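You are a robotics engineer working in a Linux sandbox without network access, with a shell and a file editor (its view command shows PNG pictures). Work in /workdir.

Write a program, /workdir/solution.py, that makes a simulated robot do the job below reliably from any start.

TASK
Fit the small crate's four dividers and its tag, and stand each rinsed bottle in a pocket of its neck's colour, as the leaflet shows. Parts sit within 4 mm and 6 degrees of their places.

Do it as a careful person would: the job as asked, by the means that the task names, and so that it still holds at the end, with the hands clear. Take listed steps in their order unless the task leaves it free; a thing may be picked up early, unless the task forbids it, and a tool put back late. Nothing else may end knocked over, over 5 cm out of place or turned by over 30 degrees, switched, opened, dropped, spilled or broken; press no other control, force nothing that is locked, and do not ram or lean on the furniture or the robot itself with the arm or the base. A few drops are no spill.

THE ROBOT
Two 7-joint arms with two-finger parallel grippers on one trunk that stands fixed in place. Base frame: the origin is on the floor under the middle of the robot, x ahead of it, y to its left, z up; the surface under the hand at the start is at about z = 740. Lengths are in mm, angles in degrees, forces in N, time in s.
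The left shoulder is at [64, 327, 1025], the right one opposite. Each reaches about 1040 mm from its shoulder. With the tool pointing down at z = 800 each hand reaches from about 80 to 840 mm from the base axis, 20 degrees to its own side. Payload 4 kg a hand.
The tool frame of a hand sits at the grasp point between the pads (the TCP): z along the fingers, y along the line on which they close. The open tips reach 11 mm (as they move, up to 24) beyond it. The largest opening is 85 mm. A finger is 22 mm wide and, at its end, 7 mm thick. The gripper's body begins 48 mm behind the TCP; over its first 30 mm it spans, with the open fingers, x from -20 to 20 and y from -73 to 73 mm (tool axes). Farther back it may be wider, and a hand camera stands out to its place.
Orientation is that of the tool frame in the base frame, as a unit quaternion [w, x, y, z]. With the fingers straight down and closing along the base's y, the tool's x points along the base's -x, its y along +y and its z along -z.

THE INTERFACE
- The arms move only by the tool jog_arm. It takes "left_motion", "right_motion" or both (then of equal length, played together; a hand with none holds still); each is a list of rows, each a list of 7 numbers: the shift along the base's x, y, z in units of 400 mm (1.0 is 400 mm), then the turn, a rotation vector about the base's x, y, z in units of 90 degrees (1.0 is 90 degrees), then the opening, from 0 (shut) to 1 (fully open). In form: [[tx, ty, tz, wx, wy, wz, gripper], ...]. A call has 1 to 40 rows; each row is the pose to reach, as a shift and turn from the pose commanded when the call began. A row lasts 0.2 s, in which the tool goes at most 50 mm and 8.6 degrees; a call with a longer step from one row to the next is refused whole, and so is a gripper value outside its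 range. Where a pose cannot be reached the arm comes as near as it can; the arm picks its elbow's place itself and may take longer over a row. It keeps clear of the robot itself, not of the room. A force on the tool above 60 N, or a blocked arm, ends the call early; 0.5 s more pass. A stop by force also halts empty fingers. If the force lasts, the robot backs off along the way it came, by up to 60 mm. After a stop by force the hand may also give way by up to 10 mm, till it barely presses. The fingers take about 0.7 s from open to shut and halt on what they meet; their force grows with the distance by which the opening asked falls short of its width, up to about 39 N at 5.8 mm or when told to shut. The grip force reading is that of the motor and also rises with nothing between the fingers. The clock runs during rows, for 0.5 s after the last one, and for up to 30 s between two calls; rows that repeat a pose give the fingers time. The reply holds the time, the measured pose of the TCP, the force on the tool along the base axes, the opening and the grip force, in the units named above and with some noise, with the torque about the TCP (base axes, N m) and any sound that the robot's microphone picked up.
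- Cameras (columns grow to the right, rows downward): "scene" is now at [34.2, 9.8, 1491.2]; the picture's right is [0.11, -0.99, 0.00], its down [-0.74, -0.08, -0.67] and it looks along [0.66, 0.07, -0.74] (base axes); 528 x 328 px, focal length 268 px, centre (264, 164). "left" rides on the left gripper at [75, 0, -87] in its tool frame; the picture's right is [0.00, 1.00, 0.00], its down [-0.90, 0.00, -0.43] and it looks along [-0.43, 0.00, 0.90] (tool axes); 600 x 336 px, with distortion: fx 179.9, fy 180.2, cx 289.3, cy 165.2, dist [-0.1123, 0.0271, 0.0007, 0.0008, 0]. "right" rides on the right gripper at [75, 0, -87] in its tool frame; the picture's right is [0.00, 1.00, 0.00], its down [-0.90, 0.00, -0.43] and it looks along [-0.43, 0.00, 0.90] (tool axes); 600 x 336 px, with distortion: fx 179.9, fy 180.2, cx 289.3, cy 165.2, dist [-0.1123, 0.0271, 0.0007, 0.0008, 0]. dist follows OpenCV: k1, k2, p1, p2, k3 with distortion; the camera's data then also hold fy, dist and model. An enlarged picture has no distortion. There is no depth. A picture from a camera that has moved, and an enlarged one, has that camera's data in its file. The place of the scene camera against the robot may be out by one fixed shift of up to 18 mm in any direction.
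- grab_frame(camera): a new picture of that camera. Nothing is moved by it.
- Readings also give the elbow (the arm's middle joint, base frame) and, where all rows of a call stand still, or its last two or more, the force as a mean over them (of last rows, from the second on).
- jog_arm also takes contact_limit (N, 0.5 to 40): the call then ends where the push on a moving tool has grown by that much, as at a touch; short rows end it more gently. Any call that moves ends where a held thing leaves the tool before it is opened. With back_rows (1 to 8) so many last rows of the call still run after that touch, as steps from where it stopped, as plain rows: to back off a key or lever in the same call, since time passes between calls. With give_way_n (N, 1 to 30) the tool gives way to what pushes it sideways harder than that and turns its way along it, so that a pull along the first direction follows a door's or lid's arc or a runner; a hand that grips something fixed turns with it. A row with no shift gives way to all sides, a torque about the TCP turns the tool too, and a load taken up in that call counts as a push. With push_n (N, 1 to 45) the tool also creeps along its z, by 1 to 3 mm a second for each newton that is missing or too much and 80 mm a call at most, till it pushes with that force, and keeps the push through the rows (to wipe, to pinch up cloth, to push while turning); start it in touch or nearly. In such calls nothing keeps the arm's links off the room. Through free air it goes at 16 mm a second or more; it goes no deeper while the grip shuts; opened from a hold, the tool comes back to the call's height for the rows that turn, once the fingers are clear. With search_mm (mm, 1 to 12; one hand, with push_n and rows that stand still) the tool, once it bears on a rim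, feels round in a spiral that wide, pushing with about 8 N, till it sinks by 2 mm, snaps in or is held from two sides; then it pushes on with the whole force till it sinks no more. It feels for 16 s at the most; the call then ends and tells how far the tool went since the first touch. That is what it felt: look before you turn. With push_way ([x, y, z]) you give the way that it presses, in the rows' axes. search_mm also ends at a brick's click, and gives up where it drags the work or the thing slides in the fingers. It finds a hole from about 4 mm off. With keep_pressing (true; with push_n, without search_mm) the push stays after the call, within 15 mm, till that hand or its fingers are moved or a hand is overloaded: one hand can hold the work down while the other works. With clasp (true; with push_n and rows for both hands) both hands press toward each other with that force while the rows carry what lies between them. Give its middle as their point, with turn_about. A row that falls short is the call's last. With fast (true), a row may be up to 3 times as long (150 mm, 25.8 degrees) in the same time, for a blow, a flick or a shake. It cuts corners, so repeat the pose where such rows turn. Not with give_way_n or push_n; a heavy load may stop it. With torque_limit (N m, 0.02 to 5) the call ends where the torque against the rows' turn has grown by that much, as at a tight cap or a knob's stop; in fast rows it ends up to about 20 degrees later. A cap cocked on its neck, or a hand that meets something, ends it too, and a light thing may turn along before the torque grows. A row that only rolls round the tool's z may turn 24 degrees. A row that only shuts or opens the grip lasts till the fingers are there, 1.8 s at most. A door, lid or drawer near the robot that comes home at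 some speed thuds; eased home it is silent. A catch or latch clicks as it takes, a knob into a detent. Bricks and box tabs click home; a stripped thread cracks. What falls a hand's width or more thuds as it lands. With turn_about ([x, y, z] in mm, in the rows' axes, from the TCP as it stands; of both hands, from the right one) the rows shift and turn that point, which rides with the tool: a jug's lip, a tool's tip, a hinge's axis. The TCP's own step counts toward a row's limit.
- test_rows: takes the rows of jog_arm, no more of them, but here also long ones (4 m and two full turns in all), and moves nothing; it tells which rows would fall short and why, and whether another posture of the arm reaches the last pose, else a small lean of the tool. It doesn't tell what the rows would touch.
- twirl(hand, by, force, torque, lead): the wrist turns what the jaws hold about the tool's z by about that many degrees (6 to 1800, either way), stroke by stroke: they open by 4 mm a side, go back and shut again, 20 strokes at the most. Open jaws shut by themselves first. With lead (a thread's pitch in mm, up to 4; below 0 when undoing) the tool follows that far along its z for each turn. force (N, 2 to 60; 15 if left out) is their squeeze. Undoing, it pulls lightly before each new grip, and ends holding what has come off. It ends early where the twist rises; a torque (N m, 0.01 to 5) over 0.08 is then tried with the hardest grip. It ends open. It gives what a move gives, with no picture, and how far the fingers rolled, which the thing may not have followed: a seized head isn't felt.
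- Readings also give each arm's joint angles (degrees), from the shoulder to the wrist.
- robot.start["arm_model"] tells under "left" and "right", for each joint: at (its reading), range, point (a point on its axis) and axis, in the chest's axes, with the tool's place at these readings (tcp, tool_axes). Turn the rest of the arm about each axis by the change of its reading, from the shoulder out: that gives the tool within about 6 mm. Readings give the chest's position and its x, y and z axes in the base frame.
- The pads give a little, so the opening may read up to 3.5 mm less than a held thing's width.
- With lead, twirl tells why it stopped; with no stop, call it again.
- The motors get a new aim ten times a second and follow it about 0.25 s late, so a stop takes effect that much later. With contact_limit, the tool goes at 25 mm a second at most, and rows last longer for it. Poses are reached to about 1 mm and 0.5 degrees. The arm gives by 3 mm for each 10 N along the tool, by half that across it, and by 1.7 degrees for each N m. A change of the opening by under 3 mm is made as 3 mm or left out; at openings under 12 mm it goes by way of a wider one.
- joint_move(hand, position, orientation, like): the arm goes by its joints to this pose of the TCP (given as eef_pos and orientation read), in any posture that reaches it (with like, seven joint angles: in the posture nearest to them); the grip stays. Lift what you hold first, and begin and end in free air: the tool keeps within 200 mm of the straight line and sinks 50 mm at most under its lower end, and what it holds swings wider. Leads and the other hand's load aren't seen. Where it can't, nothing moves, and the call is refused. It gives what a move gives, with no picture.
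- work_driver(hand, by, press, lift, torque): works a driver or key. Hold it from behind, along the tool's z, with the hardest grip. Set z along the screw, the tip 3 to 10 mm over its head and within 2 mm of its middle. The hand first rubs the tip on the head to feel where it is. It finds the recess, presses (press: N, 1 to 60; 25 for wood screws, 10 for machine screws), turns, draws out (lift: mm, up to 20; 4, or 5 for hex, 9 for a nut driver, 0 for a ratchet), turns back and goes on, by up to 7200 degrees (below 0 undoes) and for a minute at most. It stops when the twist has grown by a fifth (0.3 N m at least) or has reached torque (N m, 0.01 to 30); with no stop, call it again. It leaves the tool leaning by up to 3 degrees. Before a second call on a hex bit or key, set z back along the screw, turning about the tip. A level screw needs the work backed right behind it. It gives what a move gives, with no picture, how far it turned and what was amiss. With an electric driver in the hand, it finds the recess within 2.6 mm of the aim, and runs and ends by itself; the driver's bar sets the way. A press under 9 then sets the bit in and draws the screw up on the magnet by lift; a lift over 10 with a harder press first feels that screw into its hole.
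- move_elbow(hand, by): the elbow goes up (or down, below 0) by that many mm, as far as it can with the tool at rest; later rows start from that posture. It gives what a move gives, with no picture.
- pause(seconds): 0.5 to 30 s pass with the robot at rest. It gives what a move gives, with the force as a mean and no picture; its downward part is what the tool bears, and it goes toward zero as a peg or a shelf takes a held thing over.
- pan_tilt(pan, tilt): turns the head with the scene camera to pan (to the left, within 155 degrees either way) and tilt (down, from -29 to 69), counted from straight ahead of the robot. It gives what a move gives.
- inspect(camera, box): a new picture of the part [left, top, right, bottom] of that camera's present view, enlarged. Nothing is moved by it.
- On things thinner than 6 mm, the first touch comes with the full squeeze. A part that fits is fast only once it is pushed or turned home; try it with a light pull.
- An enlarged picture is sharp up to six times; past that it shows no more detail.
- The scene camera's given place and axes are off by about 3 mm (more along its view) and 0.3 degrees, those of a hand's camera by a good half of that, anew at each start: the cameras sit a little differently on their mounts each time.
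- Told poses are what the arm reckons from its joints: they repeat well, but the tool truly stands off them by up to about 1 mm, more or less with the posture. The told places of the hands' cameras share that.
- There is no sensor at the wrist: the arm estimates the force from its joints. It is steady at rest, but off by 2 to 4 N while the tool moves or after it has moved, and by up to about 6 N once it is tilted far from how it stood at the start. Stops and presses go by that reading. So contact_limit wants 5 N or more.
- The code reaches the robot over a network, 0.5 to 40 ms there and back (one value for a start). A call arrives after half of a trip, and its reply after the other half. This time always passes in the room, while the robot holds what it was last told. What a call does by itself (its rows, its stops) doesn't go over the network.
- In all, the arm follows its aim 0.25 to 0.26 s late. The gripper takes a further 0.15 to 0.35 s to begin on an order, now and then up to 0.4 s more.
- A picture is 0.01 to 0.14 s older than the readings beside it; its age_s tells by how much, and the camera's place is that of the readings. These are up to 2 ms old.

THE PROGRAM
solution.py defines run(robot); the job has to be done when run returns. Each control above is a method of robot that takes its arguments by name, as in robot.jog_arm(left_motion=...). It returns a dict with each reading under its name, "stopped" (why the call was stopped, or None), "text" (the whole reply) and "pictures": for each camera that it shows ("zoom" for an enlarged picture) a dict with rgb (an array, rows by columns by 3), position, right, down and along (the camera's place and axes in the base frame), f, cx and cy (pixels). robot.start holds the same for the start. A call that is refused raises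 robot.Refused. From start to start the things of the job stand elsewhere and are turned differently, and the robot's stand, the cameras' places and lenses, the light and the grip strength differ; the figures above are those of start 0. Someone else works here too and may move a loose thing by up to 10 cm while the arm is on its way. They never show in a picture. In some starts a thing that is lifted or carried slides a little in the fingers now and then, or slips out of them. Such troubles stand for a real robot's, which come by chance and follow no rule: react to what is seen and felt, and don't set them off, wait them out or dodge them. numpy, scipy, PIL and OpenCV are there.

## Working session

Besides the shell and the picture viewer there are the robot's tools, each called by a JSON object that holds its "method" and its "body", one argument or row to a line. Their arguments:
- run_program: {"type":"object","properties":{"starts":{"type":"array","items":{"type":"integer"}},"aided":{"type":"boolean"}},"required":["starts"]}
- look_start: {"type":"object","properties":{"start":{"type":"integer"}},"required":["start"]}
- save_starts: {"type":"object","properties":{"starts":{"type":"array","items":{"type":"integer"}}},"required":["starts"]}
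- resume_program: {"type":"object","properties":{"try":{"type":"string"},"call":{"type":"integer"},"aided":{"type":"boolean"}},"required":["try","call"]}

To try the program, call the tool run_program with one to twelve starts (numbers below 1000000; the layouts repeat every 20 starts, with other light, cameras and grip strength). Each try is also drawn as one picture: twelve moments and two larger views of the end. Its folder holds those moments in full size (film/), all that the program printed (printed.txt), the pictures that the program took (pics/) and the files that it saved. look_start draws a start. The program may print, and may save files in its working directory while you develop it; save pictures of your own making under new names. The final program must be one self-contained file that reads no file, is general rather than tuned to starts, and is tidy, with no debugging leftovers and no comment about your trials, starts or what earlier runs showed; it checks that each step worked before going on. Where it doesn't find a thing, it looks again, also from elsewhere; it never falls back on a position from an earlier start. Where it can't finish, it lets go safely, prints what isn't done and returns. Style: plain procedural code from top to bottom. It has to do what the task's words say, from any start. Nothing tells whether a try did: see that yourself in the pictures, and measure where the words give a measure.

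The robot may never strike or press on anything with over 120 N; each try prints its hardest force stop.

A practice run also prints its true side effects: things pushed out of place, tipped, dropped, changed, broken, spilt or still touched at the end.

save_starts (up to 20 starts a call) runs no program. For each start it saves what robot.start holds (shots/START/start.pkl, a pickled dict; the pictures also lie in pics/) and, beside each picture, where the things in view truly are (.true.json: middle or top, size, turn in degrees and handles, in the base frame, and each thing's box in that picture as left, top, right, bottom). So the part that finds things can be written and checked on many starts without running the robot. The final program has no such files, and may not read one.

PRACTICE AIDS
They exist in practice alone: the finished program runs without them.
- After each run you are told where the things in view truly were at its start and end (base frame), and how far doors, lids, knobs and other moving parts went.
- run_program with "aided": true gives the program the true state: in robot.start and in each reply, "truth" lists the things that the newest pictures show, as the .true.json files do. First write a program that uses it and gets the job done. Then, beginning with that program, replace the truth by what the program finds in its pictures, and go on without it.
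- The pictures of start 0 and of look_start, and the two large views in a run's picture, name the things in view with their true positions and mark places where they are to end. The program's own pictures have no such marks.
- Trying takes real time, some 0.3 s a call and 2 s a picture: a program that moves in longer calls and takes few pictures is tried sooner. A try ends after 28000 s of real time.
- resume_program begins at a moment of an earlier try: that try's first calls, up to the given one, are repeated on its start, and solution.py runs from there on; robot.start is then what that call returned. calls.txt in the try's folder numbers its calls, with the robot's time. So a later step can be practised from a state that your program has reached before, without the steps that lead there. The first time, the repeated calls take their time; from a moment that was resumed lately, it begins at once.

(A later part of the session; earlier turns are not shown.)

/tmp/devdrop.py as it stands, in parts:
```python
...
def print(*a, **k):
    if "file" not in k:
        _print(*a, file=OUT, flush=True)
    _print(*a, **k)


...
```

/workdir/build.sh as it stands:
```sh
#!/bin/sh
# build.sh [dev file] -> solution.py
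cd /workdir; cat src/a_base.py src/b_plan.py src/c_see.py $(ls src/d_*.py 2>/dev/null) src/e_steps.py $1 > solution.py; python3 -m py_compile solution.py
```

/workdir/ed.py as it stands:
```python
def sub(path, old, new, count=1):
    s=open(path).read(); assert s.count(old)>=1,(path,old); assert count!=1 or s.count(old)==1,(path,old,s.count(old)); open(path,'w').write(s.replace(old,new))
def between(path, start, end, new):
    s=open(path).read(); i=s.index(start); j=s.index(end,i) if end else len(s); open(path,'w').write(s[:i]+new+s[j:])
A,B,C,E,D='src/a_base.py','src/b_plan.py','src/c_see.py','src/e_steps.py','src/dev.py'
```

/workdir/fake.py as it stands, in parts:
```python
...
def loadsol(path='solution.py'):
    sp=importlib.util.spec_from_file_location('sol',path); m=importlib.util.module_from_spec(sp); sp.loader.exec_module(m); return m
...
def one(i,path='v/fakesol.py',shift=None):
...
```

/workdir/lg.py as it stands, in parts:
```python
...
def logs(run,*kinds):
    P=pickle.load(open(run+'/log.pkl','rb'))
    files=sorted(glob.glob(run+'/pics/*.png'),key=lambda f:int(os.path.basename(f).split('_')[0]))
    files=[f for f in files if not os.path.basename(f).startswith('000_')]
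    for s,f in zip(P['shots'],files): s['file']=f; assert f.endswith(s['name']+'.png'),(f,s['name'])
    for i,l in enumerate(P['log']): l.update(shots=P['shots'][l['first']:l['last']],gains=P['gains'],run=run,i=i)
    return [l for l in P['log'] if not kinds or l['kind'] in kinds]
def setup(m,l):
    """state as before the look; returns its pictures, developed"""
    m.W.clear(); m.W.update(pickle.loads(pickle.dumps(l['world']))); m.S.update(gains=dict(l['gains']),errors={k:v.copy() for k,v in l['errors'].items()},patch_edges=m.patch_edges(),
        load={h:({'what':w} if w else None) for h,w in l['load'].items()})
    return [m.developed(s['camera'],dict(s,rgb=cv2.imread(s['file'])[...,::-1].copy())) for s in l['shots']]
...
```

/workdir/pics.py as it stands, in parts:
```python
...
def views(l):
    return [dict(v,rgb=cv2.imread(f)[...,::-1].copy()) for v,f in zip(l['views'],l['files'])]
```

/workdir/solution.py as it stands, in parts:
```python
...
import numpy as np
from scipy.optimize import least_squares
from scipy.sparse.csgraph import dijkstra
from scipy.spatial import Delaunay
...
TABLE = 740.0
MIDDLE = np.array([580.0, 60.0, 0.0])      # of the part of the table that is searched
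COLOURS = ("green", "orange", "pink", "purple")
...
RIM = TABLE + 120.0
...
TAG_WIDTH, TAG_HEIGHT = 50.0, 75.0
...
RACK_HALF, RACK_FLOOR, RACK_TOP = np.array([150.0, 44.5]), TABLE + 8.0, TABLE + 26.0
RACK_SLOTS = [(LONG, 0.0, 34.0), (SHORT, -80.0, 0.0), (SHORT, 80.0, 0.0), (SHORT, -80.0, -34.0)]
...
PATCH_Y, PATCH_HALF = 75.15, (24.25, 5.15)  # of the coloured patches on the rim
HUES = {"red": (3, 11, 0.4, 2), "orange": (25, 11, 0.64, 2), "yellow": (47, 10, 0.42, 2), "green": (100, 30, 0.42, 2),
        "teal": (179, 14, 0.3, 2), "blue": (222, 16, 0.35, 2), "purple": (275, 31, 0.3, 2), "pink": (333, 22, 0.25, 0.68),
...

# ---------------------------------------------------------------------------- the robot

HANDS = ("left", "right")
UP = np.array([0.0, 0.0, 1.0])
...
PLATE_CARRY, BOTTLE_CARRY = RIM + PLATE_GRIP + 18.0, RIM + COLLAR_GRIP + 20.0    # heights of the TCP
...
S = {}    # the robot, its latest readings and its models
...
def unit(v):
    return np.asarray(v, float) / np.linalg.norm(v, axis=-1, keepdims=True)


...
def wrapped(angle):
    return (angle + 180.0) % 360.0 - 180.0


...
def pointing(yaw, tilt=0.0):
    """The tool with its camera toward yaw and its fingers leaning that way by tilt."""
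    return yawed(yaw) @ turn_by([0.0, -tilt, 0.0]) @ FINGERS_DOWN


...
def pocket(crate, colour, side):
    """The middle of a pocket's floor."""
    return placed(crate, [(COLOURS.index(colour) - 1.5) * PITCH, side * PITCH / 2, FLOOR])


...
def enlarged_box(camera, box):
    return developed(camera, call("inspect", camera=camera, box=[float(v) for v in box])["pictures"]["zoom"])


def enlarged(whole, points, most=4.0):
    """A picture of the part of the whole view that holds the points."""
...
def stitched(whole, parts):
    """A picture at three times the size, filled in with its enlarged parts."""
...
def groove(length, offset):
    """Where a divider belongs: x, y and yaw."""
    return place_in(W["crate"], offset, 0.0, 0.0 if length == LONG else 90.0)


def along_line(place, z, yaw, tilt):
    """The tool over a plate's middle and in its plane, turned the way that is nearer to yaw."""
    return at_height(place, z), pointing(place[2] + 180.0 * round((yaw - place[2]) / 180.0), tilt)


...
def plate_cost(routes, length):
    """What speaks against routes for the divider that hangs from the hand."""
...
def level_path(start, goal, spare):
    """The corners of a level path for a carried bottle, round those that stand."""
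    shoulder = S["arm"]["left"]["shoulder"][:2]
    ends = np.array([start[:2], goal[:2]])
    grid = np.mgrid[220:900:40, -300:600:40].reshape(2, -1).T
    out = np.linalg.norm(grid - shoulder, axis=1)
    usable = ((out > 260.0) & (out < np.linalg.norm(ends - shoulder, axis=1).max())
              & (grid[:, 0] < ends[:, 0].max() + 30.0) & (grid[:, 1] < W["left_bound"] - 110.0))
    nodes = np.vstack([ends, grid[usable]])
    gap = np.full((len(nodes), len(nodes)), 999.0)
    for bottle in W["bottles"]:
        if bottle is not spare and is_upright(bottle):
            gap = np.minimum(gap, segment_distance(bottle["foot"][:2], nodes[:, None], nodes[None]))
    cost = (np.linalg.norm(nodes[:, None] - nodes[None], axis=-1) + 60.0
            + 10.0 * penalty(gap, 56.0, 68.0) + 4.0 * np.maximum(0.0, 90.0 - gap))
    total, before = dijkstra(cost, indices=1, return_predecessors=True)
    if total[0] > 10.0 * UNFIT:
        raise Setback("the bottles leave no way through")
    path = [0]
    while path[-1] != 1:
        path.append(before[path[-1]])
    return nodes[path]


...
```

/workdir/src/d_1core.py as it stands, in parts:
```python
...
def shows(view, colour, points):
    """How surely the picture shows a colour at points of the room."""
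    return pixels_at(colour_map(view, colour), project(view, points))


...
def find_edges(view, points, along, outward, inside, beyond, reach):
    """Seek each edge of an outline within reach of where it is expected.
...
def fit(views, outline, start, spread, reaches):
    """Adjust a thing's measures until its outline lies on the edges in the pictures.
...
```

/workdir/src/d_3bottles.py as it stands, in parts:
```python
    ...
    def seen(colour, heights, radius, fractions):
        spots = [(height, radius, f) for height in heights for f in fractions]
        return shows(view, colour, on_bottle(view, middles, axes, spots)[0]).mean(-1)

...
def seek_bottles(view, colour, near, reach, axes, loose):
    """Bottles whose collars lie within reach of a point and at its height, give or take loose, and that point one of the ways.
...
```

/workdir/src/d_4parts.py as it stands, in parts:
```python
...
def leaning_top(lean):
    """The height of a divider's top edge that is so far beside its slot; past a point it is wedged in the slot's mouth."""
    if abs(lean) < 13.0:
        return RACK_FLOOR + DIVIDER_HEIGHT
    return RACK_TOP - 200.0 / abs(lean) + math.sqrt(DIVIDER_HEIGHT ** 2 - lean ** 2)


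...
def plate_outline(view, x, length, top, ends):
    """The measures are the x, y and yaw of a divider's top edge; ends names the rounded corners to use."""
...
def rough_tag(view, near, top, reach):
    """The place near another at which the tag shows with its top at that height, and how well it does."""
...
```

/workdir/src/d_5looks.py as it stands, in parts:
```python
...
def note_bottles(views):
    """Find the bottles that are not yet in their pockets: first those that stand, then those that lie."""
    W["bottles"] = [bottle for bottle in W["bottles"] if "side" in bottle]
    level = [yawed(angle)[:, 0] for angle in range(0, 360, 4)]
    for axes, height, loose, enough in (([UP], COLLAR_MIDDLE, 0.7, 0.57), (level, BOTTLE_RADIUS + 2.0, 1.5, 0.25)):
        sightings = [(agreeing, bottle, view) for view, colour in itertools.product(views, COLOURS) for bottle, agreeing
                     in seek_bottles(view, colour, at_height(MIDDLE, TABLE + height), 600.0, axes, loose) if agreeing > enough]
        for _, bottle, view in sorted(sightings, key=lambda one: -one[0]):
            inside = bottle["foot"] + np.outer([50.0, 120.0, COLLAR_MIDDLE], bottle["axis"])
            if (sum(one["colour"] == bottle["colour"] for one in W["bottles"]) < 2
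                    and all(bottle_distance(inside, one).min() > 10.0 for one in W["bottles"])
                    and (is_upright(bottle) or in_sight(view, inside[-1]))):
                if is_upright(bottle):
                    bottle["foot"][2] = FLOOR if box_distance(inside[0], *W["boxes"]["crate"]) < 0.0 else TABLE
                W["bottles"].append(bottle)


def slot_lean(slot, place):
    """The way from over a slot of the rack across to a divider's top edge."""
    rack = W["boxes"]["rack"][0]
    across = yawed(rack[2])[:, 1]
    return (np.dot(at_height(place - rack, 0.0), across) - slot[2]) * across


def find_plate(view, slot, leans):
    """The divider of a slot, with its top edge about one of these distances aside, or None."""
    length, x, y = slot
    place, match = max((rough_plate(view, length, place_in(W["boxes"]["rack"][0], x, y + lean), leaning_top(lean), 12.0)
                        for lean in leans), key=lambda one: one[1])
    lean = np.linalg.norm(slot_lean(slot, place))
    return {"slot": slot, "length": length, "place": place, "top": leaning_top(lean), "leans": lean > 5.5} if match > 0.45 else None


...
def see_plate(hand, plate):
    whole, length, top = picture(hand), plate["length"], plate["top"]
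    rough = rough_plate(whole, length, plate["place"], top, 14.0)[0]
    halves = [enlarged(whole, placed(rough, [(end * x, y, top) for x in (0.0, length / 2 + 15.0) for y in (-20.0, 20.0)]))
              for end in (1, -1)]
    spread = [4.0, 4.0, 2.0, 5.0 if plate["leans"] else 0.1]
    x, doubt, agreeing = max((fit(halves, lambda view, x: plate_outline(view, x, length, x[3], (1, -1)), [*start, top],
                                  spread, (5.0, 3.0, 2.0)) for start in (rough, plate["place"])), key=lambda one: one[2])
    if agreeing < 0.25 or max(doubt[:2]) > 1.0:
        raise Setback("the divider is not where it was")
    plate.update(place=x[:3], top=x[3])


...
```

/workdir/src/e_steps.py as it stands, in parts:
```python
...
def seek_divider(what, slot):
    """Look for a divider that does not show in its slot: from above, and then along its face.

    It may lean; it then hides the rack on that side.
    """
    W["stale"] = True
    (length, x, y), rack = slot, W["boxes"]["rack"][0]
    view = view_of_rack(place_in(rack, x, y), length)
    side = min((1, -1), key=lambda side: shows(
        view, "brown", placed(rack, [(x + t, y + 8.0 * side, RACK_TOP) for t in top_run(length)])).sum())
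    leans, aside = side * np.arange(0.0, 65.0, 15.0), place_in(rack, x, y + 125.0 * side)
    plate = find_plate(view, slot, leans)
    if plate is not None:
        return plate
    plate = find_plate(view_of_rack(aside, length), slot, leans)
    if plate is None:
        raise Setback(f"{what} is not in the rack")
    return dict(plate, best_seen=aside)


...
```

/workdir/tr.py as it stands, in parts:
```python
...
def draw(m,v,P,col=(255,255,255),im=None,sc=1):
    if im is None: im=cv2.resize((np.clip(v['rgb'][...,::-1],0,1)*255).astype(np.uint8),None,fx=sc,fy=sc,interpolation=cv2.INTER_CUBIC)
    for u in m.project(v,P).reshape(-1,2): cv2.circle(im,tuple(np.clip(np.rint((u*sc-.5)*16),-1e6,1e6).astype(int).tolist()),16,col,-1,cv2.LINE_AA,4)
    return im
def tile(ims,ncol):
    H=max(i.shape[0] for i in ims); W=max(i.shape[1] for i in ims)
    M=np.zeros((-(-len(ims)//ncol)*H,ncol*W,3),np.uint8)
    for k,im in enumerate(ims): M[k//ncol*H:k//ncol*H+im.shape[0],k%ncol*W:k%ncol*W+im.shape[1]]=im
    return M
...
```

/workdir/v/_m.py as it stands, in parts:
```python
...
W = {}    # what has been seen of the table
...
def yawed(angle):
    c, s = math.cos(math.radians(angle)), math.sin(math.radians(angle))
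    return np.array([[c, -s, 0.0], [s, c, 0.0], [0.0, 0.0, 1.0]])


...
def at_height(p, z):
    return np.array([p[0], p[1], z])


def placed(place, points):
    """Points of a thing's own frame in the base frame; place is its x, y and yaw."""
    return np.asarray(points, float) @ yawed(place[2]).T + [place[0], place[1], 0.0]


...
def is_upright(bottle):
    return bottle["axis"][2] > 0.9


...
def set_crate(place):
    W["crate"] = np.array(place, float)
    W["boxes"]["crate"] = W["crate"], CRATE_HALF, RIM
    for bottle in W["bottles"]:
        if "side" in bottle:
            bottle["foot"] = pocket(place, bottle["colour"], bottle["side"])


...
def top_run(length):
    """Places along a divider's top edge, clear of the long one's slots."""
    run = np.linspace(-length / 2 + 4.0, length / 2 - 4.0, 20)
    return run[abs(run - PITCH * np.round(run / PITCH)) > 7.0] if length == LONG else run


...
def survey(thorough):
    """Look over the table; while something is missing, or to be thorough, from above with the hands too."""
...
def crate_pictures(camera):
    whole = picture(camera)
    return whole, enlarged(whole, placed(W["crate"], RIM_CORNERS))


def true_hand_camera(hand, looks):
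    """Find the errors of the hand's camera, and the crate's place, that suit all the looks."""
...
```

```bash
cd /workdir; for s in 164 166 162; do echo == $s; grep -n "PLATE\|LEAN\|DROP\|Setback\|SURVEY\|=====\|NEW" runs/018_start$s/log.txt | cut -c1-110; done; export OMP_NUM_THREADS=1; cat > t_sd3.py <<'E'
from lg import *
m=loadsol()
ims=[]
for run in ('runs/018_start164','runs/018_start166'):
  for l in logs(run,'see_plate')[1:2]:
    vs=setup(m,l); rack=m.W['boxes']['rack'][0]; plate=l['args'][1]
    print(l['i'],l['n'],plate['slot'],(m.at_height(plate['place']-rack,0))@m.yawed(rack[2]),plate['place'][2]-rack[2],plate['top'])
    for t in l['truth']:
        if 'long divider' in t['name']:
            print('    ',t['name'],(np.array(t['centre'])-m.at_height(rack,0))@m.yawed(rack[2]),t['yaw']-rack[2],t.get('tilt'))
    P=m.placed(plate['place'],[(t,0,plate['top']) for t in m.top_run(274.)])
    ims+=[draw(m,v,P,(255,0,0)) for v in vs]
cv2.imwrite('v/sd.png',tile(ims,3))
E
python3 t_sd3.py
```

```text
== 164
3:===== the left camera t 16.7 cpu 1
4:SURVEY crate [533.2 132.2 -89.8] [0.3 5.2 0.2] plates 4 tag [350.   75.5 -85.5] scene [ 0. -0. -0.] bottles 
12:===== the long divider t 43.4 cpu 5
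13:SURVEY crate [528.5 132.7 -89.8] [-0.2  0.5  0.2] plates 4 tag [346.5  76.  -91.5] scene [-0.6  3.6 -3. ] b
18:PLATE [ 0.2 -0.6  0.4] 0.50 0.50 [0.1 0.2 0.1 0.1]
25:DROP the long divider 1.9 [-1.9 -0.1 39. ]
28:Setback with the long divider: dropped for practice
32:NEW long divider [427.0, 159.0, 818.0] -89.0 21  call 64
33:SURVEY crate [528.5 132.7 -89.8] [-0.2 -0.5  0.2] plates 3 tag [346.5  76.  -91.5] scene [-0.6  3.6 -3. ] b
44:PLATE [-3.  17.6 -0.2] 0.44 0.50 [0.2 0.2 0.1 0.3]
45:LEAN (274.0, 0.0, 34.0) [35.7  1.6  0. ] top 864.2
68:===== short divider 1 t 133.3 cpu 14
71:SURVEY crate [528.9 130.8 -89.8] [-0.3 -0.1  0.2] plates 3 tag [346.5  76.5 -87.5] scene [-0.6  3.6 -3. ] b
76:PLATE [-0.5 -0.4  0.4] 0.54 0.54 [0.1 0.2 0.1 0.1]
83:DROP a short divider -1.8 [ 1.8  0.1 57.8]
86:Setback with short divider 1: dropped for practice
90:NEW short divider [351.0, 77.0, 810.0] -88.0 32  call 146
91:SURVEY crate [528.9 130.8 -89.8] [-0.3 -0.1  0.2] plates 2 tag [342.   76.5 -91.5] scene [-0.6  3.6 -3. ] b
99:PLATE [ -0.1 -29.2   0.4] 0.58 0.58 [0.1 0.2 0.1 0.6]
100:LEAN (136.0, 80.0, 0.0) [-56.5  -2.5  -0. ] top 851.6
123:===== short divider 2 t 222.3 cpu 23
126:SURVEY crate [528.9 130.5 -89.7] [ 0.  -0.1  0.3] plates 2 tag [340.5  75.5 -91.5] scene [-0.6  3.6 -3. ] 
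131:PLATE [-0.4 -0.3  0.4] 0.58 0.58 [0.1 0.2 0.1 0.1]
138:DROP a short divider 2.2 [-2.2 -0.1 46.1]
141:Setback with short divider 2: dropped for practice
145:NEW short divider [410.0, 240.0, 802.0] -90.0 51  call 224
146:SURVEY crate [528.9 130.5 -89.7] [ 0.  -0.1  0.3] plates 1 tag [341.   75.  -91.5] scene [-0.6  3.6 -3. ] 
154:Setback with short divider 2: a short divider is not in the rack
159:NEW small tub [463.0, -257.0, 775.0] -89.0 0  call 259
165:SURVEY crate [528.9 130.5 -89.7] [ 0.  -0.1  0.3] plates 1 tag [341.   75.5 -91.5] scene [-0.6  3.6 -3. ] 
174:Setback with short divider 2: a short divider is not in the rack
184:SURVEY crate [528.9 130.5 -89.7] [ 0.  -0.1  0.3] plates 1 tag [341.   75.5 -91.5] scene [-0.6  3.6 -3. ] 
193:Setback with short divider 2: a short divider is not in the rack
== 166
3:===== the left camera t 16.0 cpu 1
4:SURVEY crate [540.5  56.2 -87.2] [ 6.  -6.6 -0.2] plates 4 tag [344.  -6. -90.] scene [ 0.   8.5 10.2] bottl
12:===== the long divider t 42.7 cpu 5
13:SURVEY crate [547.3  62.8 -86.9] [-0.3  0.5  0.1] plates 4 tag [351.   1. -90.] scene [-6.4  3.2 15.3] bott
18:PLATE [-0.4  1.1  0.4] 0.50 0.50 [0.1 0.2 0.1 0.1]
25:DROP the long divider 1.7 [-1.7  0.  40.1]
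28:Setback with the long divider: dropped for practice
32:NEW long divider [438.0, 77.0, 817.0] -90.0 22  call 64
33:SURVEY crate [547.3  62.8 -86.9] [-0.3  0.5  0.1] plates 3 tag [351.    0.5 -90. ] scene [-6.4  3.2 15.3] b
44:PLATE [-3.8 19.   0. ] 0.18 0.25 [1.1 2.9 0.1 3.2]
45:LEAN (274.0, 0.0, 34.0) [35.9 -1.3  0. ] top 864.4
46:Setback with the long divider: the divider is not where it was
56:SURVEY crate [547.3  62.8 -86.9] [-0.3  0.5  0.1] plates 3 tag [351.    0.  -91.5] scene [-6.4  3.2 15.3] b
68:PLATE [-5.9 16.   0. ] 0.21 0.21 [1.2 2.9 0.1 3.1]
69:LEAN (274.0, 0.0, 34.0) [32.8 -0.9  0. ] top 864.9
70:Setback with the long divider: the divider is not where it was
80:SURVEY crate [547.3  62.8 -86.9] [-0.3  0.5  0.1] plates 3 tag [351.    0.  -91.5] scene [-6.4  3.2 15.3] b
92:PLATE [-6.9 18.   0. ] 0.19 0.19 [1.2 2.9 0.1 3.1]
93:LEAN (274.0, 0.0, 34.0) [34.8 -0.9  0. ] top 864.6
94:Setback with the long divider: the divider is not where it was
== 162
4:===== the left camera t 17.4 cpu 1
5:SURVEY crate [591.8 150.8 -91.6] [ 4.8 -3.2  0.4] plates 4 tag [ 345.    24.5 -103. ] scene [0.  6.9 8.3] bo
13:===== the long divider t 43.9 cpu 5
14:SURVEY crate [594.2 155.5 -91.8] [-0.  -0.9  0.2] plates 4 tag [ 347.5   30.5 -103. ] scene [-5.3  5.  13.4
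19:PLATE [ 0.  -0.5 -0.3] 0.50 0.50 [0.1 0.2 0.1 0.1]
26:DROP the long divider -1.8 [ 1.8 -0.4 40.5]
29:Setback with the long divider: dropped for practice
33:SURVEY crate [594.2 155.5 -91.8] [-0.  -0.9  0.2] plates 4 tag [ 347.5   30.5 -103. ] scene [-5.3  5.  13.4
37:PLATE [-0.8  4.4 -0.3] 0.49 0.49 [0.1 0.2 0.1 0.3]
38:LEAN (274.0, 0.0, 34.0) [ 7.9 -1.5  0. ] top 856.7
49:NEW leaflet [838.0, -190.0, 873.0] -90.0 0  call 91
63:===== short divider 1 t 121.4 cpu 13
69:PLATE [-0.2 -5.1 -0.3] 0.58 0.58 [0.1 0.2 0.1 0.6]
70:LEAN (136.0, 80.0, 0.0) [-9.9  1.9 -0. ] top 857.7
80:DROP a short divider -2.0 [ 2.  -0.4 36.4]
83:Setback with short divider 1: dropped for practice
87:NEW short divider [353.0, 28.0, 811.0] -101.0 34  call 129
95:SURVEY crate [594.5 155.2 -91.9] [ 0.3 -0.6  0.1] plates 2 tag None scene [-5.3  5.  13.4] bottles 8 piS[-0
104:PLATE [ -0.8 -31.4  -0.3] 0.55 0.55 [0.1 0.2 0.1 0.6]
105:LEAN (136.0, 80.0, 0.0) [-59.5  11.6  -0. ] top 851.2
128:===== short divider 2 t 230.5 cpu 27
131:SURVEY crate [594.6 155.  -91.8] [ 0.5 -0.5  0.2] plates 2 tag [ 343.    30.5 -103. ] scene [-5.3  5.  13.
136:PLATE [ 0.6 -5.4 -0.2] 0.58 0.58 [0.1 0.2 0.1 0.6]
137:LEAN (136.0, -80.0, 0.0) [-9.7  1.9 -0. ] top 854.2
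147:DROP a short divider -2.1 [ 2.1 -0.4 52.6]
150:Setback with short divider 2: dropped for practice
154:SURVEY crate [594.6 155.  -91.8] [ 0.5 -0.5  0.2] plates 2 tag [ 343.    30.5 -103. ] scene [-5.3  5.  13.
158:PLATE [ 0.2  4.2 -0.2] 0.55 0.55 [0.1 0.2 0.1 0.6]
159:LEAN (136.0, -80.0, 0.0) [ 8.  -1.6  0. ] top 854.5
168:Setback with short divider 2: stopped in row 6 (left hand): the held thing left the tool; the commanded po
173:NEW short divider [393.0, 183.0, 813.0] -101.0 21  call 268
181:SURVEY crate [594.6 155.  -91.8] [ 0.5 -0.5  0.2] plates 1 tag [ 343.    30.5 -103. ] scene [-5.3  5.  13.
190:PLATE [ 0.3 -2.1 -0.2] 0.56 0.56 [0.1 0.2 0.1 0.6]
191:LEAN (136.0, -80.0, 0.0) [-39.4   7.7  -0. ] top 860.8
214:===== short divider 3 t 381.7 cpu 48
217:SURVEY crate [594.6 155.  -91.8] [ 0.5 -0.6  0.2] plates 1 tag [ 343.    30.5 -103. ] scene [-5.3  5.  13.
222:PLATE [ 0.2 -5.8 -0.2] 0.56 0.56 [0.1 0.2 0.1 0.6]
223:LEAN (136.0, -80.0, -34.0) [-9.7  1.9 -0. ] top 854.4
233:DROP a short divider -1.5 [ 1.5 -0.3 36.1]
236:Setback with short divider 3: dropped for practice
240:NEW short divider [433.0, 176.0, 767.0] -101.0 90  call 377
241:SURVEY crate [594.6 155.  -91.8] [ 0.5 -0.6  0.2] plates 0 tag [ 343.    30.5 -103. ] scene [-5.3  5.  13.
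249:Setback with short divider 3: a short divider is not in the rack
259:SURVEY crate [594.6 155.  -91.8] [ 0.5 -0.6  0.2] plates 0 tag [ 343.    29.5 -103. ] scene [-5.3  5.  13.
268:Setback with short divider 3: a short divider is not in the rack
278:SURVEY crate [594.6 155.  -91.8] [ 0.5 -0.6  0.2] plates 0 tag [ 343.    30.5 -103. ] scene [-5.3  5.  13.
287:Setback with short divider 3: a short divider is not in the rack
6 84 (274.0, 0.0, 34.0) [-6.73 70.3   0.  ] -1.0 864.3283348144057
     long divider [  0.27  52.04 818.  ] -1.5 21
6 84 (274.0, 0.0, 34.0) [-3.21 69.89  0.  ] 2.0 864.4074290090606
     long divider [  1.22  51.07 817.  ] 2.0 22
```

View /workdir/v/sd.png

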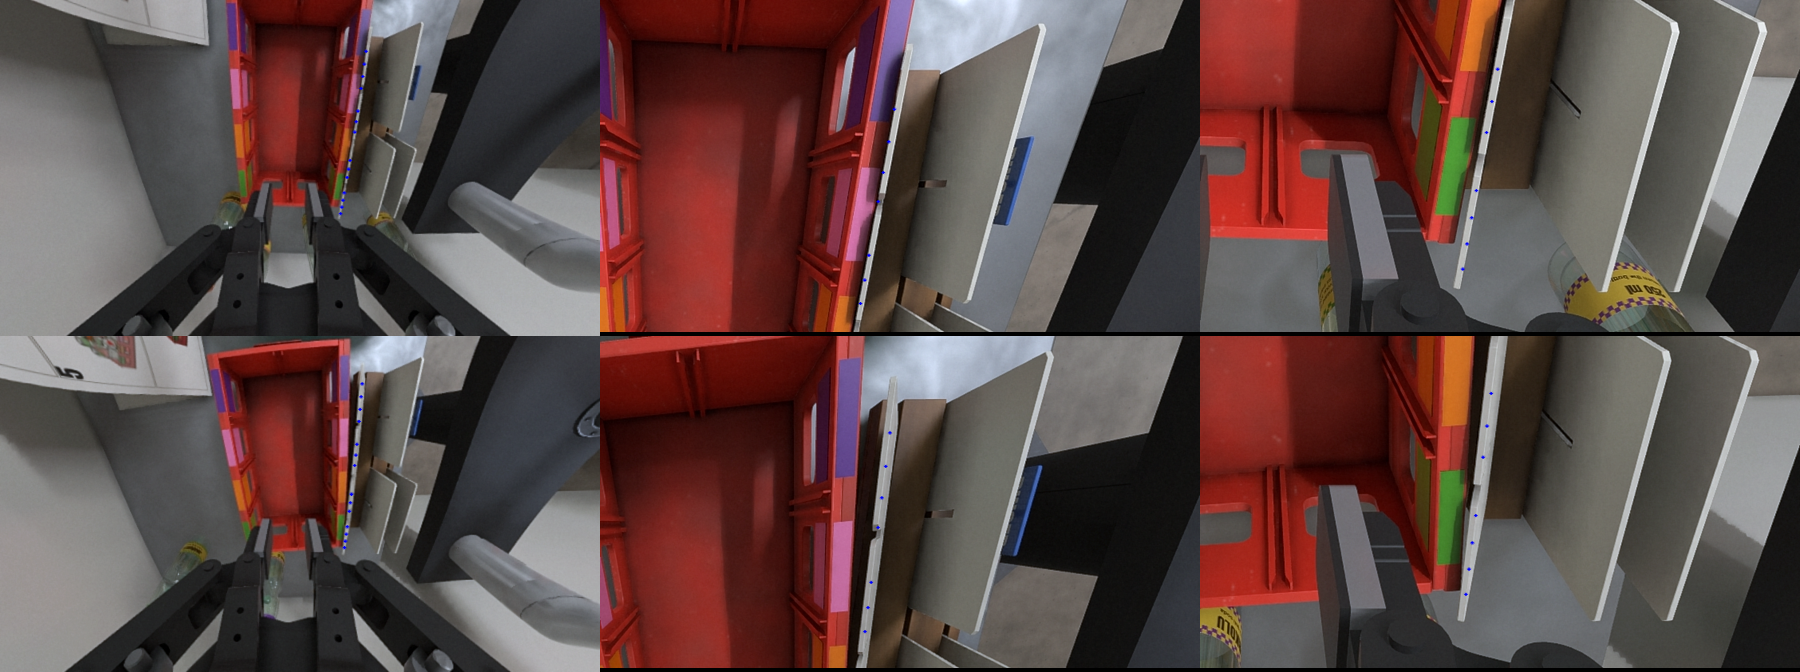

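```bash
cd /workdir; python3 - <<'E'
from ed import *
sub(E,"y + 125.0 * side","y + 160.0 * side")
sub(E,"from above, and then along its face.","from above, and then from the side it leans to.")
sub(E,"It may lean; it then hides the rack on that side.","A leaning divider hides the rack on that side.")
E
./build.sh; awk 'length>120{print FILENAME":"FNR": "length": "$0}' src/a_base.py src/b_plan.py src/c_see.py src/d_*.py src/e_steps.py; python3 -m pyflakes solution.py; python3 - <<'E'
import ast,re
s=open('/workdir/solution.py').read(); t=ast.parse(s)
names=[]
for n in t.body:
    if isinstance(n,(ast.FunctionDef,ast.ClassDef)): names.append(n.name)
    if isinstance(n,ast.Assign):
        for x in ast.walk(n.targets[0]):
            if isinstance(x,ast.Name): names.append(x.id)
    if isinstance(n,(ast.Import,ast.ImportFrom)): names+=[a.asname or a.name for a in n.names]
used=[x.id for x in ast.walk(t) if isinstance(x,ast.Name) and isinstance(x.ctx,ast.Load)]
print('unused',[n for n in names if n not in used])
for f in ast.walk(t):
    if isinstance(f,ast.FunctionDef):
        loads={x.id for x in ast.walk(f) if isinstance(x,ast.Name) and isinstance(x.ctx,ast.Load)}
        st={x.id for x in ast.walk(f) if isinstance(x,ast.Name) and isinstance(x.ctx,ast.Store)}|{a.arg for a in f.args.args}
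        u=st-loads-{'_'}
        if u: print(f.name,u)
print(len(s.splitlines()))
E
```

```text
src/a_base.py:39: 122:         "teal": (179, 14, 0.3, 2), "blue": (222, 16, 0.35, 2), "purple": (275, 31, 0.3, 2), "pink": (333, 22, 0.25, 0.68),
src/c_see.py:57: 127:     view = dict(whole, f=3.0 * whole["f"], fy=3.0 * whole["f"], cx=3.0 * whole["cx"], cy=3.0 * whole["cy"], dist=None, maps={},
src/c_see.py:61: 131:         onto = np.array([[k, 0.0, view["cx"] - 0.5 - k * (part["cx"] - 0.5)], [0.0, k, view["cy"] - 0.5 - k * (part["cy"] - 0.5)]])
src/d_1core.py:7: 122:     return (np.clip((width - abs(wrapped(hue - middle))) / 4.0 + 0.5, 0.0, 1.0) * np.clip((value - 0.06) / 0.04, 0.0, 1.0)
src/d_1core.py:86: 121:     change = np.maximum(((rgb[:, gap - 1:-gap - 1] - rgb[:, gap + 1:1 - gap]) * unit(inner - outer + 1e-6)).sum(-1), 0.0)
src/d_1core.py:107: 122:         normal, wanted, scale, found = map(np.concatenate, zip(*[find_edges(*outline(view, x), reach) for view in views]))
src/d_2things.py:4: 122:     """The rim's patches, the red between them, what lies past them and the panels under them, as the camera sees them."""
src/d_3bottles.py:37: 125:               - 0.4 * seen(colour, (195.0, 212.0), 23.0, (-1.0, 1.0)) - 0.4 * seen(colour, (180.0,), 19.0, (-0.4, 0.0, 0.4)))
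src/d_3bottles.py:41: 134:              - 0.4 * seen("yellow", (45.0, 59.0), 35.0, (-1.0, 1.0)) - 0.4 * seen("yellow", (26.0, 78.0), BOTTLE_RADIUS, (-0.3, 0.3)))
src/d_3bottles.py:46: 127:     """Bottles whose collars lie within reach of a point and at its height, give or take loose, and that point one of the ways.
src/d_4parts.py:35: 123:     """The height of a divider's top edge that is so far beside its slot; past a point it is wedged in the slot's mouth."""
src/d_4parts.py:76: 121:         edges += [((side * TAG_WIDTH / 2, y, top - down), (0, 0, 1), (side, 0, 0)) for down in np.linspace(7.0, 45.0, 6)]
src/d_5looks.py:6: 122:     return stitched(whole, [enlarged_box(camera, [*corner * tile, *corner * tile + tile]) for corner in np.ndindex(3, 3)])
src/d_5looks.py:10: 125:     routes = [[(np.array([x, y, 1200.0]), pointing(yaw, 40.0))] for x in (400.0, 450.0, 500.0) for yaw in (0.0, -20.0, 20.0)]
src/d_5looks.py:39: 127:                      in seek_bottles(view, colour, at_height(MIDDLE, TABLE + height), 600.0, axes, loose) if agreeing > enough]
src/d_5looks.py:63: 132:     return {"slot": slot, "length": length, "place": place, "top": leaning_top(lean), "leans": lean > 5.5} if match > 0.45 else None
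src/d_5looks.py:69: 124:     W["plates"] = list(filter(None, (find_plate(views[0], slot, [0.0]) for slot in RACK_SLOTS if slot not in W["emptied"])))
src/d_5looks.py:70: 121:     place, match = max((rough_tag(view, rack, RACK_FLOOR + TAG_HEIGHT, 160.0) for view in views), key=lambda one: one[1])
src/d_5looks.py:90: 130:     return crate is not None and "tub" in W["boxes"] and (W["tag"] is not None or "tag" in W["let_in"]) and len(W["bottles"]) == 8
src/d_5looks.py:152: 122:     halves = [enlarged(whole, placed(rough, [(end * x, y, top) for x in (0.0, length / 2 + 15.0) for y in (-20.0, 20.0)]))
src/d_5looks.py:156: 121:                                   spread, (5.0, 3.0, 2.0)) for start in (rough, plate["place"])), key=lambda one: one[2])
src/e_steps.py:74: 122:     """Look at the crate with the hand rolled three ways to learn how its camera sits, and true the scene camera by it."""
src/e_steps.py:82: 124:     costs = [tilt / 2.0 + (back - 175.0) / 5.0 + (abs(swivel) + abs(first)) / 20.0 for tilt, back, swivel, first in options]
src/e_steps.py:276: 123:     costs = plate_cost(routes, length) + [abs(tilt) / 2.0 + (height - PLATE_CARRY) / 8.0 for _, _, tilt, height in options]
src/e_steps.py:303: 125:         routes = [[along_line(groove(length, offset), z, groove(length, offset)[2] + turn, tilt) for z in (PLATE_CARRY, RIM)]
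src/e_steps.py:411: 122:     options = list(itertools.product((1, -1), itertools.product((380, 450, 520), (-40, -110, -180, -250)), (70, 90, 110)))
src/e_steps.py:491: 126:     sides = sorted((1, -1), key=lambda side: -np.linalg.norm(pocket(W["crate"], colour, side) - S["arm"]["left"]["shoulder"]))
unused ['least_squares']
1777
python3.13: No module named pyflakes
```

```bash
cd /workdir; python3 - <<'E'
from ed import *
D1,D2,D3,D4,D5='src/d_1core.py','src/d_2things.py','src/d_3bottles.py','src/d_4parts.py','src/d_5looks.py'
sub(A,"from scipy.optimize import least_squares\n","")
between(A,'HUES = {','\n\n# ---------------------------------------------------------------------------- the robot','''HUES = {                           # hue, its tolerance, least and most saturation
    "red": (3, 11, 0.4, 2), "orange": (25, 11, 0.64, 2), "yellow": (47, 10, 0.42, 2),
    "green": (100, 30, 0.42, 2), "teal": (179, 14, 0.3, 2), "blue": (222, 16, 0.35, 2),
    "purple": (275, 31, 0.3, 2), "pink": (333, 22, 0.25, 0.68), "brown": (27, 10, 0.33, 0.7)}''')
sub(C,'''    view = dict(whole, f=3.0 * whole["f"], fy=3.0 * whole["f"], cx=3.0 * whole["cx"], cy=3.0 * whole["cy"], dist=None, maps={},
                rgb=cv2.resize(whole["rgb"], None, fx=3, fy=3, interpolation=cv2.INTER_LINEAR))''',
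'''    view = dict(whole, f=3.0 * whole["f"], fy=3.0 * whole["f"], cx=3.0 * whole["cx"], cy=3.0 * whole["cy"], dist=None,
                rgb=cv2.resize(whole["rgb"], None, fx=3, fy=3, interpolation=cv2.INTER_LINEAR), maps={})''')
sub(C,'''(part["cx"] - 0.5)], [0.0, k,''','''(part["cx"] - 0.5)],
                         [0.0, k,''')
sub(D1,'''    return (np.clip((width - abs(wrapped(hue - middle))) / 4.0 + 0.5, 0.0, 1.0) * np.clip((value - 0.06) / 0.04, 0.0, 1.0)
''','''    return (np.clip((width - abs(wrapped(hue - middle))) / 4.0 + 0.5, 0.0, 1.0)
            * np.clip((value - 0.06) / 0.04, 0.0, 1.0)
''')
sub(D1,'''    change = np.maximum(((rgb[:, gap - 1:-gap - 1] - rgb[:, gap + 1:1 - gap]) * unit(inner - outer + 1e-6)).sum(-1), 0.0)
''','''    slope = rgb[:, gap - 1:-gap - 1] - rgb[:, gap + 1:1 - gap]
    change = np.maximum((slope * unit(inner - outer + 1e-6)).sum(-1), 0.0)
''')
sub(D1,'''        normal, wanted, scale, found = map(np.concatenate, zip(*[find_edges(*outline(view, x), reach) for view in views]))
''','''        edges = [find_edges(*outline(view, x), reach) for view in views]
        normal, wanted, scale, found = map(np.concatenate, zip(*edges))
''')
sub(D2,'''"""The rim's patches, the red between them, what lies past them and the panels under them, as the camera sees them."""''',
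'''"""The rim's patches, the red between them, what lies past them and the panels under them, seen from the camera."""''')
sub(D3,'''(-1.0, 1.0)) - 0.4 * seen(colour, (180.0,)''','''(-1.0, 1.0))
              - 0.4 * seen(colour, (180.0,)''')
sub(D3,'''35.0, (-1.0, 1.0)) - 0.4 * seen("yellow", (26.0''','''35.0, (-1.0, 1.0))
             - 0.4 * seen("yellow", (26.0''')
sub(D3,'''    """Bottles whose collars lie within reach of a point and at its height, give or take loose, and that point one of the ways.

    Each comes with the share of its outline that the picture shows.''','''    """Bottles that point along one of the axes, with their collars within reach of a point.

    The collars are at that point's height, give or take loose. Each bottle comes with the
    share of its outline that the picture shows.''')
sub(D4,'''"""The height of a divider's top edge that is so far beside its slot; past a point it is wedged in the slot's mouth."""''',
'''"""The height of a divider's top edge that is so far beside its slot; far out, it wedges in the slot's mouth."""''')
sub(D4,'''(0, 0, 1), (side, 0, 0)) for down in np.linspace(7.0, 45.0, 6)]''','''(0, 0, 1), (side, 0, 0))
                  for down in np.linspace(7.0, 45.0, 6)]''')
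sub(D5,'''    return stitched(whole, [enlarged_box(camera, [*corner * tile, *corner * tile + tile]) for corner in np.ndindex(3, 3)])
''','''    corners = [corner * tile for corner in np.ndindex(3, 3)]
    return stitched(whole, [enlarged_box(camera, [*corner, *corner + tile]) for corner in corners])
''')
sub(D5,'''pointing(yaw, 40.0))] for x in''','''pointing(yaw, 40.0))]
              for x in''')
sub(D5,'''        sightings = [(agreeing, bottle, view) for view, colour in itertools.product(views, COLOURS) for bottle, agreeing
                     in seek_bottles(view, colour, at_height(MIDDLE, TABLE + height), 600.0, axes, loose) if agreeing > enough]
''','''        near = at_height(MIDDLE, TABLE + height)
        sightings = [(agreeing, bottle, view) for view, colour in itertools.product(views, COLOURS)
                     for bottle, agreeing in seek_bottles(view, colour, near, 600.0, axes, loose) if agreeing > enough]
''')
sub(D5,'''    lean = np.linalg.norm(slot_lean(slot, place))
    return {"slot": slot, "length": length, "place": place, "top": leaning_top(lean), "leans": lean > 5.5} if match > 0.45 else None
''','''    if match <= 0.45:
        return None
    lean = np.linalg.norm(slot_lean(slot, place))
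    return {"slot": slot, "length": length, "place": place, "top": leaning_top(lean), "leans": lean > 5.5}
''')
sub(D5,'''    W["plates"] = list(filter(None, (find_plate(views[0], slot, [0.0]) for slot in RACK_SLOTS if slot not in W["emptied"])))
    place, match = max((rough_tag(view, rack, RACK_FLOOR + TAG_HEIGHT, 160.0) for view in views), key=lambda one: one[1])
''','''    plates = [find_plate(views[0], slot, [0.0]) for slot in RACK_SLOTS if slot not in W["emptied"]]
    W["plates"] = [plate for plate in plates if plate is not None]
    tags = [rough_tag(view, rack, RACK_FLOOR + TAG_HEIGHT, 160.0) for view in views]
    place, match = max(tags, key=lambda one: one[1])
''')
sub(D5,'''    return crate is not None and "tub" in W["boxes"] and (W["tag"] is not None or "tag" in W["let_in"]) and len(W["bottles"]) == 8
''','''    tag_known = W["tag"] is not None or "tag" in W["let_in"]
    return crate is not None and "tub" in W["boxes"] and tag_known and len(W["bottles"]) == 8
''')
between(D5,'''    halves = [enlarged(whole''','''    if agreeing < 0.25 or max(doubt''','''    half = np.array([(x, y, top) for x in (0.0, length / 2 + 15.0) for y in (-20.0, 20.0)])
    halves = [enlarged(whole, placed(rough, half * [end, 1, 1])) for end in (1, -1)]
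    spread = [4.0, 4.0, 2.0, 5.0 if plate["leans"] else 0.1]
    fits = [fit(halves, lambda view, x: plate_outline(view, x, length, x[3], (1, -1)), [*start, top], spread,
                (5.0, 3.0, 2.0)) for start in (rough, plate["place"])]
    x, doubt, agreeing = max(fits, key=lambda one: one[2])
''')
sub(E,'''"""Look at the crate with the hand rolled three ways to learn how its camera sits, and true the scene camera by it."""''',
'''"""Look at the crate with the hand rolled three ways to learn how its camera sits; then true the scene camera."""''')
sub(E,'''/ 20.0 for tilt, back, swivel, first in options]''','''/ 20.0
             for tilt, back, swivel, first in options]''')
sub(E,'''    costs = plate_cost(routes, length) + [abs(tilt) / 2.0 + (height - PLATE_CARRY) / 8.0 for _, _, tilt, height in options]
''','''    costs = plate_cost(routes, length) + [abs(tilt) / 2.0 + (z - PLATE_CARRY) / 8.0 for _, _, tilt, z in options]
''')
sub(E,'''        routes = [[along_line(groove(length, offset), z, groove(length, offset)[2] + turn, tilt) for z in (PLATE_CARRY, RIM)]
''','''        place = groove(length, offset)
        routes = [[along_line(place, z, place[2] + turn, tilt) for z in (PLATE_CARRY, RIM)]
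''')
sub(E,'''    options = list(itertools.product((1, -1), itertools.product((380, 450, 520), (-40, -110, -180, -250)), (70, 90, 110)))
''','''    spots = itertools.product((380, 450, 520), (-40, -110, -180, -250))
    options = list(itertools.product((1, -1), spots, (70, 90, 110)))
''')
sub(E,'''    sides = sorted((1, -1), key=lambda side: -np.linalg.norm(pocket(W["crate"], colour, side) - S["arm"]["left"]["shoulder"]))
''','''    shoulder = S["arm"]["left"]["shoulder"]
    sides = sorted((1, -1), key=lambda side: -np.linalg.norm(pocket(W["crate"], colour, side) - shoulder))
''')
E
./build.sh;  awk 'length>120{print FILENAME":"FNR": "length": "$0}' solution.py; grep -n -B3 -A1 "^# -----" solution.py | head -120; tail -c 300 solution.py; cat fk.sh; cat src/truth.py
```

```text
12-from scipy.spatial import Delaunay
13-from scipy.spatial.transform import Rotation
14-
15:# ---------------------------------------------------------------------------- the things
16-
--
39-    "green": (100, 30, 0.42, 2), "teal": (179, 14, 0.3, 2), "blue": (222, 16, 0.35, 2),
40-    "purple": (275, 31, 0.3, 2), "pink": (333, 22, 0.25, 0.68), "brown": (27, 10, 0.33, 0.7)}
41-
42:# ---------------------------------------------------------------------------- the robot
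43-
--
52-TIP = 24.0                         # from the TCP to the ends of the shut fingers
53-UNFIT = 1000.0                     # the cost from which a route is not taken
54-
55:# ---------------------------------------------------------------------------- how things are handled
56-
--
72-    """A step did not work; it may be tried again after a new look."""
73-
74-
75:# ---------------------------------------------------------------------------- geometry
76-
--
144-    return placed(crate, [(COLOURS.index(colour) - 1.5) * PITCH, side * PITCH / 2, FLOOR])
145-
146-
147:# ---------------------------------------------------------------------------- readings and moves
148-
--
233-    return p + by, R
234-
235-
236:# ---------------------------------------------------------------------------- the arms' model
237-
--
302-            np.concatenate([balls[:, 3], np.full(7, 50.0)]))
303-
304-
305:# ---------------------------------------------------------------------------- choosing routes
306-
--
495-    return best
496-
497-
498:# ---------------------------------------------------------------------------- pictures
499-
--
607-             left_bound=450.0, far_bound=900.0, stale=True)
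608-
609-
610:# ---------------------------------------------------------------------------- finding things in pictures
611-
--
733-    return x, np.sqrt(np.diag(np.linalg.inv(square))), np.mean(found & (abs(miss) < 3.0 * noise))
734-
735-
736:# ---------------------------------------------------------------------------- the crate in pictures
737-
--
783-    return x[:3] if agreeing > 0.2 and max(doubt[:2]) < 1.0 and doubt[2] < 0.5 else None
784-
785-
786:# ---------------------------------------------------------------------------- bottles in pictures
787-
--
858-    return sorted(found, key=lambda one: -one[1])
859-
860-
861:# ---------------------------------------------------------------------------- tub, rack, dividers and tag in pictures
862-
--
940-            np.full(len(edges), "blue"), np.full(len(edges), ""))
941-
942-
943:# ---------------------------------------------------------------------------- looking over the table
944-
--
1060-    W["stale"] = False
1061-
1062-
1063:# ---------------------------------------------------------------------------- looking closely
1064-
--
1140-    W["tag"] = place
1141-
1142-
1143:# ---------------------------------------------------------------------------- taking and putting
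1144-
--
1210-        raise Setback(f"{what} is not seated")
1211-
1212-
1213:# ---------------------------------------------------------------------------- truing the cameras
1214-
--
1235-    W["stale"] = true_scene_camera(view, before, W["crate"]) > 4.0
1236-
1237-
1238:# ---------------------------------------------------------------------------- bringing the crate into reach
1239-
--
1325-    see_crate("left")
1326-
1327-
1328:# ---------------------------------------------------------------------------- the dividers
1329-
--
1458-        raise Setback(f"{what} is not in its grooves")
1459-
1460-
1461:# ---------------------------------------------------------------------------- the bottles
1462-
--
1664-    go_home("right")
1665-
1666-
1667:# ---------------------------------------------------------------------------- the tag
1668-
--
colour in COLOURS for rank in (0, 1)]
    steps += [("the tag", fit_tag)]
    undone = [step[0] for step in itertools.dropwhile(lambda step: attempt(*step), steps)]
    clear_hands()
    print("Not done: " + ", ".join(undone) if undone else "The dividers, the bottles and the tag are in the crate.")
#!/bin/sh
# planning check on the kinematic fake, all layouts (or those given)
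cd /workdir; export OMP_NUM_THREADS=1
cat src/a_base.py src/b_plan.py src/c_see.py src/d_*.py src/e_steps.py src/truth.py > v/fakesol.py
if [ $# -gt 0 ]; then python3 fake.py "$@"; else python3 fake.py 0 1 2 3 4 5 6 7 8 9 > v/fa.txt & python3 fake.py 10 11 12 13 14 15 16 17 18 19 > v/fb.txt; wait; cat v/fa.txt v/fb.txt; fi


# ======== truth-based looks, for fake.py only ========
import time
D = {}
np.set_printoptions(precision=1, suppress=True, linewidth=220)
def named(name): return [t for t in S["robot"].truth() if t["name"] == name]
def tplace(t): return np.array([*t["centre"][:2], t["yaw"]], float)
def tcrate(): return place_in(tplace(named("small crate")[0]), -4.5, 0)
def survey(thorough):
    if S.get("try_above"):
        globals()["panorama"] = lambda c: None
        look_from_above("right", -200.0); look_from_above("left", 220.0)
    W["bottles"] = [b for b in W["bottles"] if "side" in b]
    set_crate(tcrate()); set_tub(tplace(named("small tub")[0]))
    W["plates"] = [{"length": LONG if t["name"][0] == "l" else SHORT, "place": tplace(t), "slot": None, "leans": False} for t in named("long divider") + named("short divider")
                   if box_distance(np.array(t["centre"], float), *W["boxes"]["crate"]) > 0]
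    rk = named("divider rack")
    set_rack(tplace(rk[0]) if rk else W["boxes"]["rack"][0] if "rack" in W["boxes"] else place_in(tplace(named("long divider")[0]), 0, -34))
    W["tag"] = tplace(named("crate tag")[0])
    for t in S["robot"].T:
        if t["name"].endswith("bottle"):
            b = {"colour": t["name"].split("-")[0], "foot": t["p"] - 114 * t["R"][:, 2], "axis": t["R"][:, 2]}
            if all(np.linalg.norm(o["foot"] - b["foot"]) > 20 for o in W["bottles"]): W["bottles"].append(b)
    note_ground(); W["stale"] = False
    print("SURVEY", W["crate"], len(W["plates"]), len(W["bottles"]), W["left_bound"], "reach", reach_left_over(W["crate"][None]))
def crate_pictures(c): return None, None
def find_crate(*a): return 1
def true_hand_camera(*a): pass
def true_scene_camera(*a): return 0
def see_crate(hand): set_crate(tcrate())
def see_plate(*a): pass
def see_tag(*a): pass
def divider_shows(*a): return True
def see_bottle(hand, bottle):
    mid = bottle["foot"] + 114 * bottle["axis"]
    t = min(named(bottle["colour"] + "-necked bottle"), key=lambda t: np.linalg.norm(t["centre"] - mid))
    bottle["foot"] = bottle["foot"] + t["centre"] - mid
_choose = choose
def choose(hand, routes, costs, width, spare=None):
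    b = _choose(hand, routes, costs, width, spare)
    print("CHOOSE", hand, len(routes), "->", b[0], "cost", round(float(b[2]), 1), "prior", None if b[0] is None else round(float(costs[b[0]]), 1), b[1])
    return b
_attempt = attempt
def attempt(what, step, *a):
    print("=====", what, "t", S["now"]["time"]); return _attempt(what, step, *a)
```

```bash
cd /workdir; export OMP_NUM_THREADS=1; cat > t_blank.py <<'E'
from lg import *
m=loadsol()
run='runs/015_start140'
import itertools,traceback
for kind in ('survey','see_crate','see_plate','see_bottle','see_tag','calibrate'):
  L=logs(run,kind)
  for l in (L[0],L[len(L)//3],L[len(L)//2],L[-1]):
    for fill in (0,128,255,'noise'):
        setup(m,l); m.W.setdefault('emptied',set())
        for p in m.W['plates']: p.update(top=858.,leans=False,slot=m.RACK_SLOTS[0])
        sh=l['shots']; 
        def call(control,**a):
            if control not in('grab_frame','inspect'): return {}
            name='zoom' if control=='inspect' else a['camera']
            s=next((s for s in sh if s['name']==name),sh[0])
            im=cv2.imread(s['file']); im[:]=np.random.randint(0,255,im.shape) if fill=='noise' else fill
            return {'pictures':{name:dict(s,rgb=im)}}
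        m.call=call; m.go_home=lambda h:None; m.begin_route=lambda *a:0
        a=list(l['args'])
        if kind=='see_plate': a[1].update(top=858.,leans=False)
        try:
            if kind=='calibrate':
                m.true_hand_camera(a[0],[m.crate_pictures(a[0])]*3)
            elif kind=='survey':
                if fill in(0,'noise') and l is L[-1] or l is L[0] and fill==128: m.survey(False)
                else: continue
            else: getattr(m,kind)(*a)
            print(kind,fill,'no setback',l['load'])
        except m.Setback as e: pass
        except Exception as e: print(kind,fill,'CRASH',traceback.format_exc()[-400:])
E
python3 t_blank.py 2>&1 | tail -60
```

```text
see_crate 0 no setback {'left': 'the green bottle', 'right': None}
see_crate 128 no setback {'left': 'the green bottle', 'right': None}
see_crate 255 no setback {'left': 'the green bottle', 'right': None}
see_crate noise no setback {'left': 'the green bottle', 'right': None}
see_crate 0 no setback {'left': 'the tag', 'right': None}
see_crate 128 no setback {'left': 'the tag', 'right': None}
see_crate 255 no setback {'left': 'the tag', 'right': None}
see_crate noise no setback {'left': 'the tag', 'right': None}
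see_plate noise no setback {'left': None, 'right': None}
see_plate noise no setback {'left': None, 'right': None}
see_plate noise no setback {'left': None, 'right': None}
see_plate noise no setback {'left': None, 'right': None}
```

```bash
cd /workdir; cat > src/shove.py <<'E'


# ======== practice: believe things to be elsewhere ========
_attempt3 = attempt


def attempt(what, step, *a):
    if "camera" not in what and W["stale"]:
        survey(False)
    def crate_by(x, y, t=0.0): set_crate(W["crate"] + [x, y, t])
    if what == "the long divider":
        for p in W["plates"]: p["place"] = p["place"] + [10, -60, 0]
    if what == "short divider 1": crate_by(-20, -70, 5)
    if what == "short divider 2": crate_by(-14, 12, 2)
    if what == "short divider 3":
        for p in W["plates"]: p["place"] = p["place"] + [12, 15, 0]
    if what == "green bottle 1":
        for b in W["bottles"]:
            if b["colour"] == "green" and is_upright(b): b["foot"] = b["foot"] + [-50, -50, 0]
    if what == "green bottle 2":
        for b in W["bottles"]:
            if b["colour"] == "green" and not is_upright(b): b["foot"] = b["foot"] + [30, 40, 0]
    if what == "orange bottle 1": crate_by(-40, -50, -4)
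    if what == "pink bottle 1":
        for b in W["bottles"]:
            if b["colour"] == "pink" and is_upright(b): b["foot"] = b["foot"] + [-14, 12, 0]
    if what == "pink bottle 2": crate_by(-15, 12, 2)
    if what == "the tag":
        crate_by(*(45 * yawed(W["crate"][2])[:2, 0]))
    return _attempt3(what, step, *a)
E
cat src/dev.py src/shove.py > /tmp/devs.py; ./build.sh /tmp/devs.py
```

```text
(no output)
```

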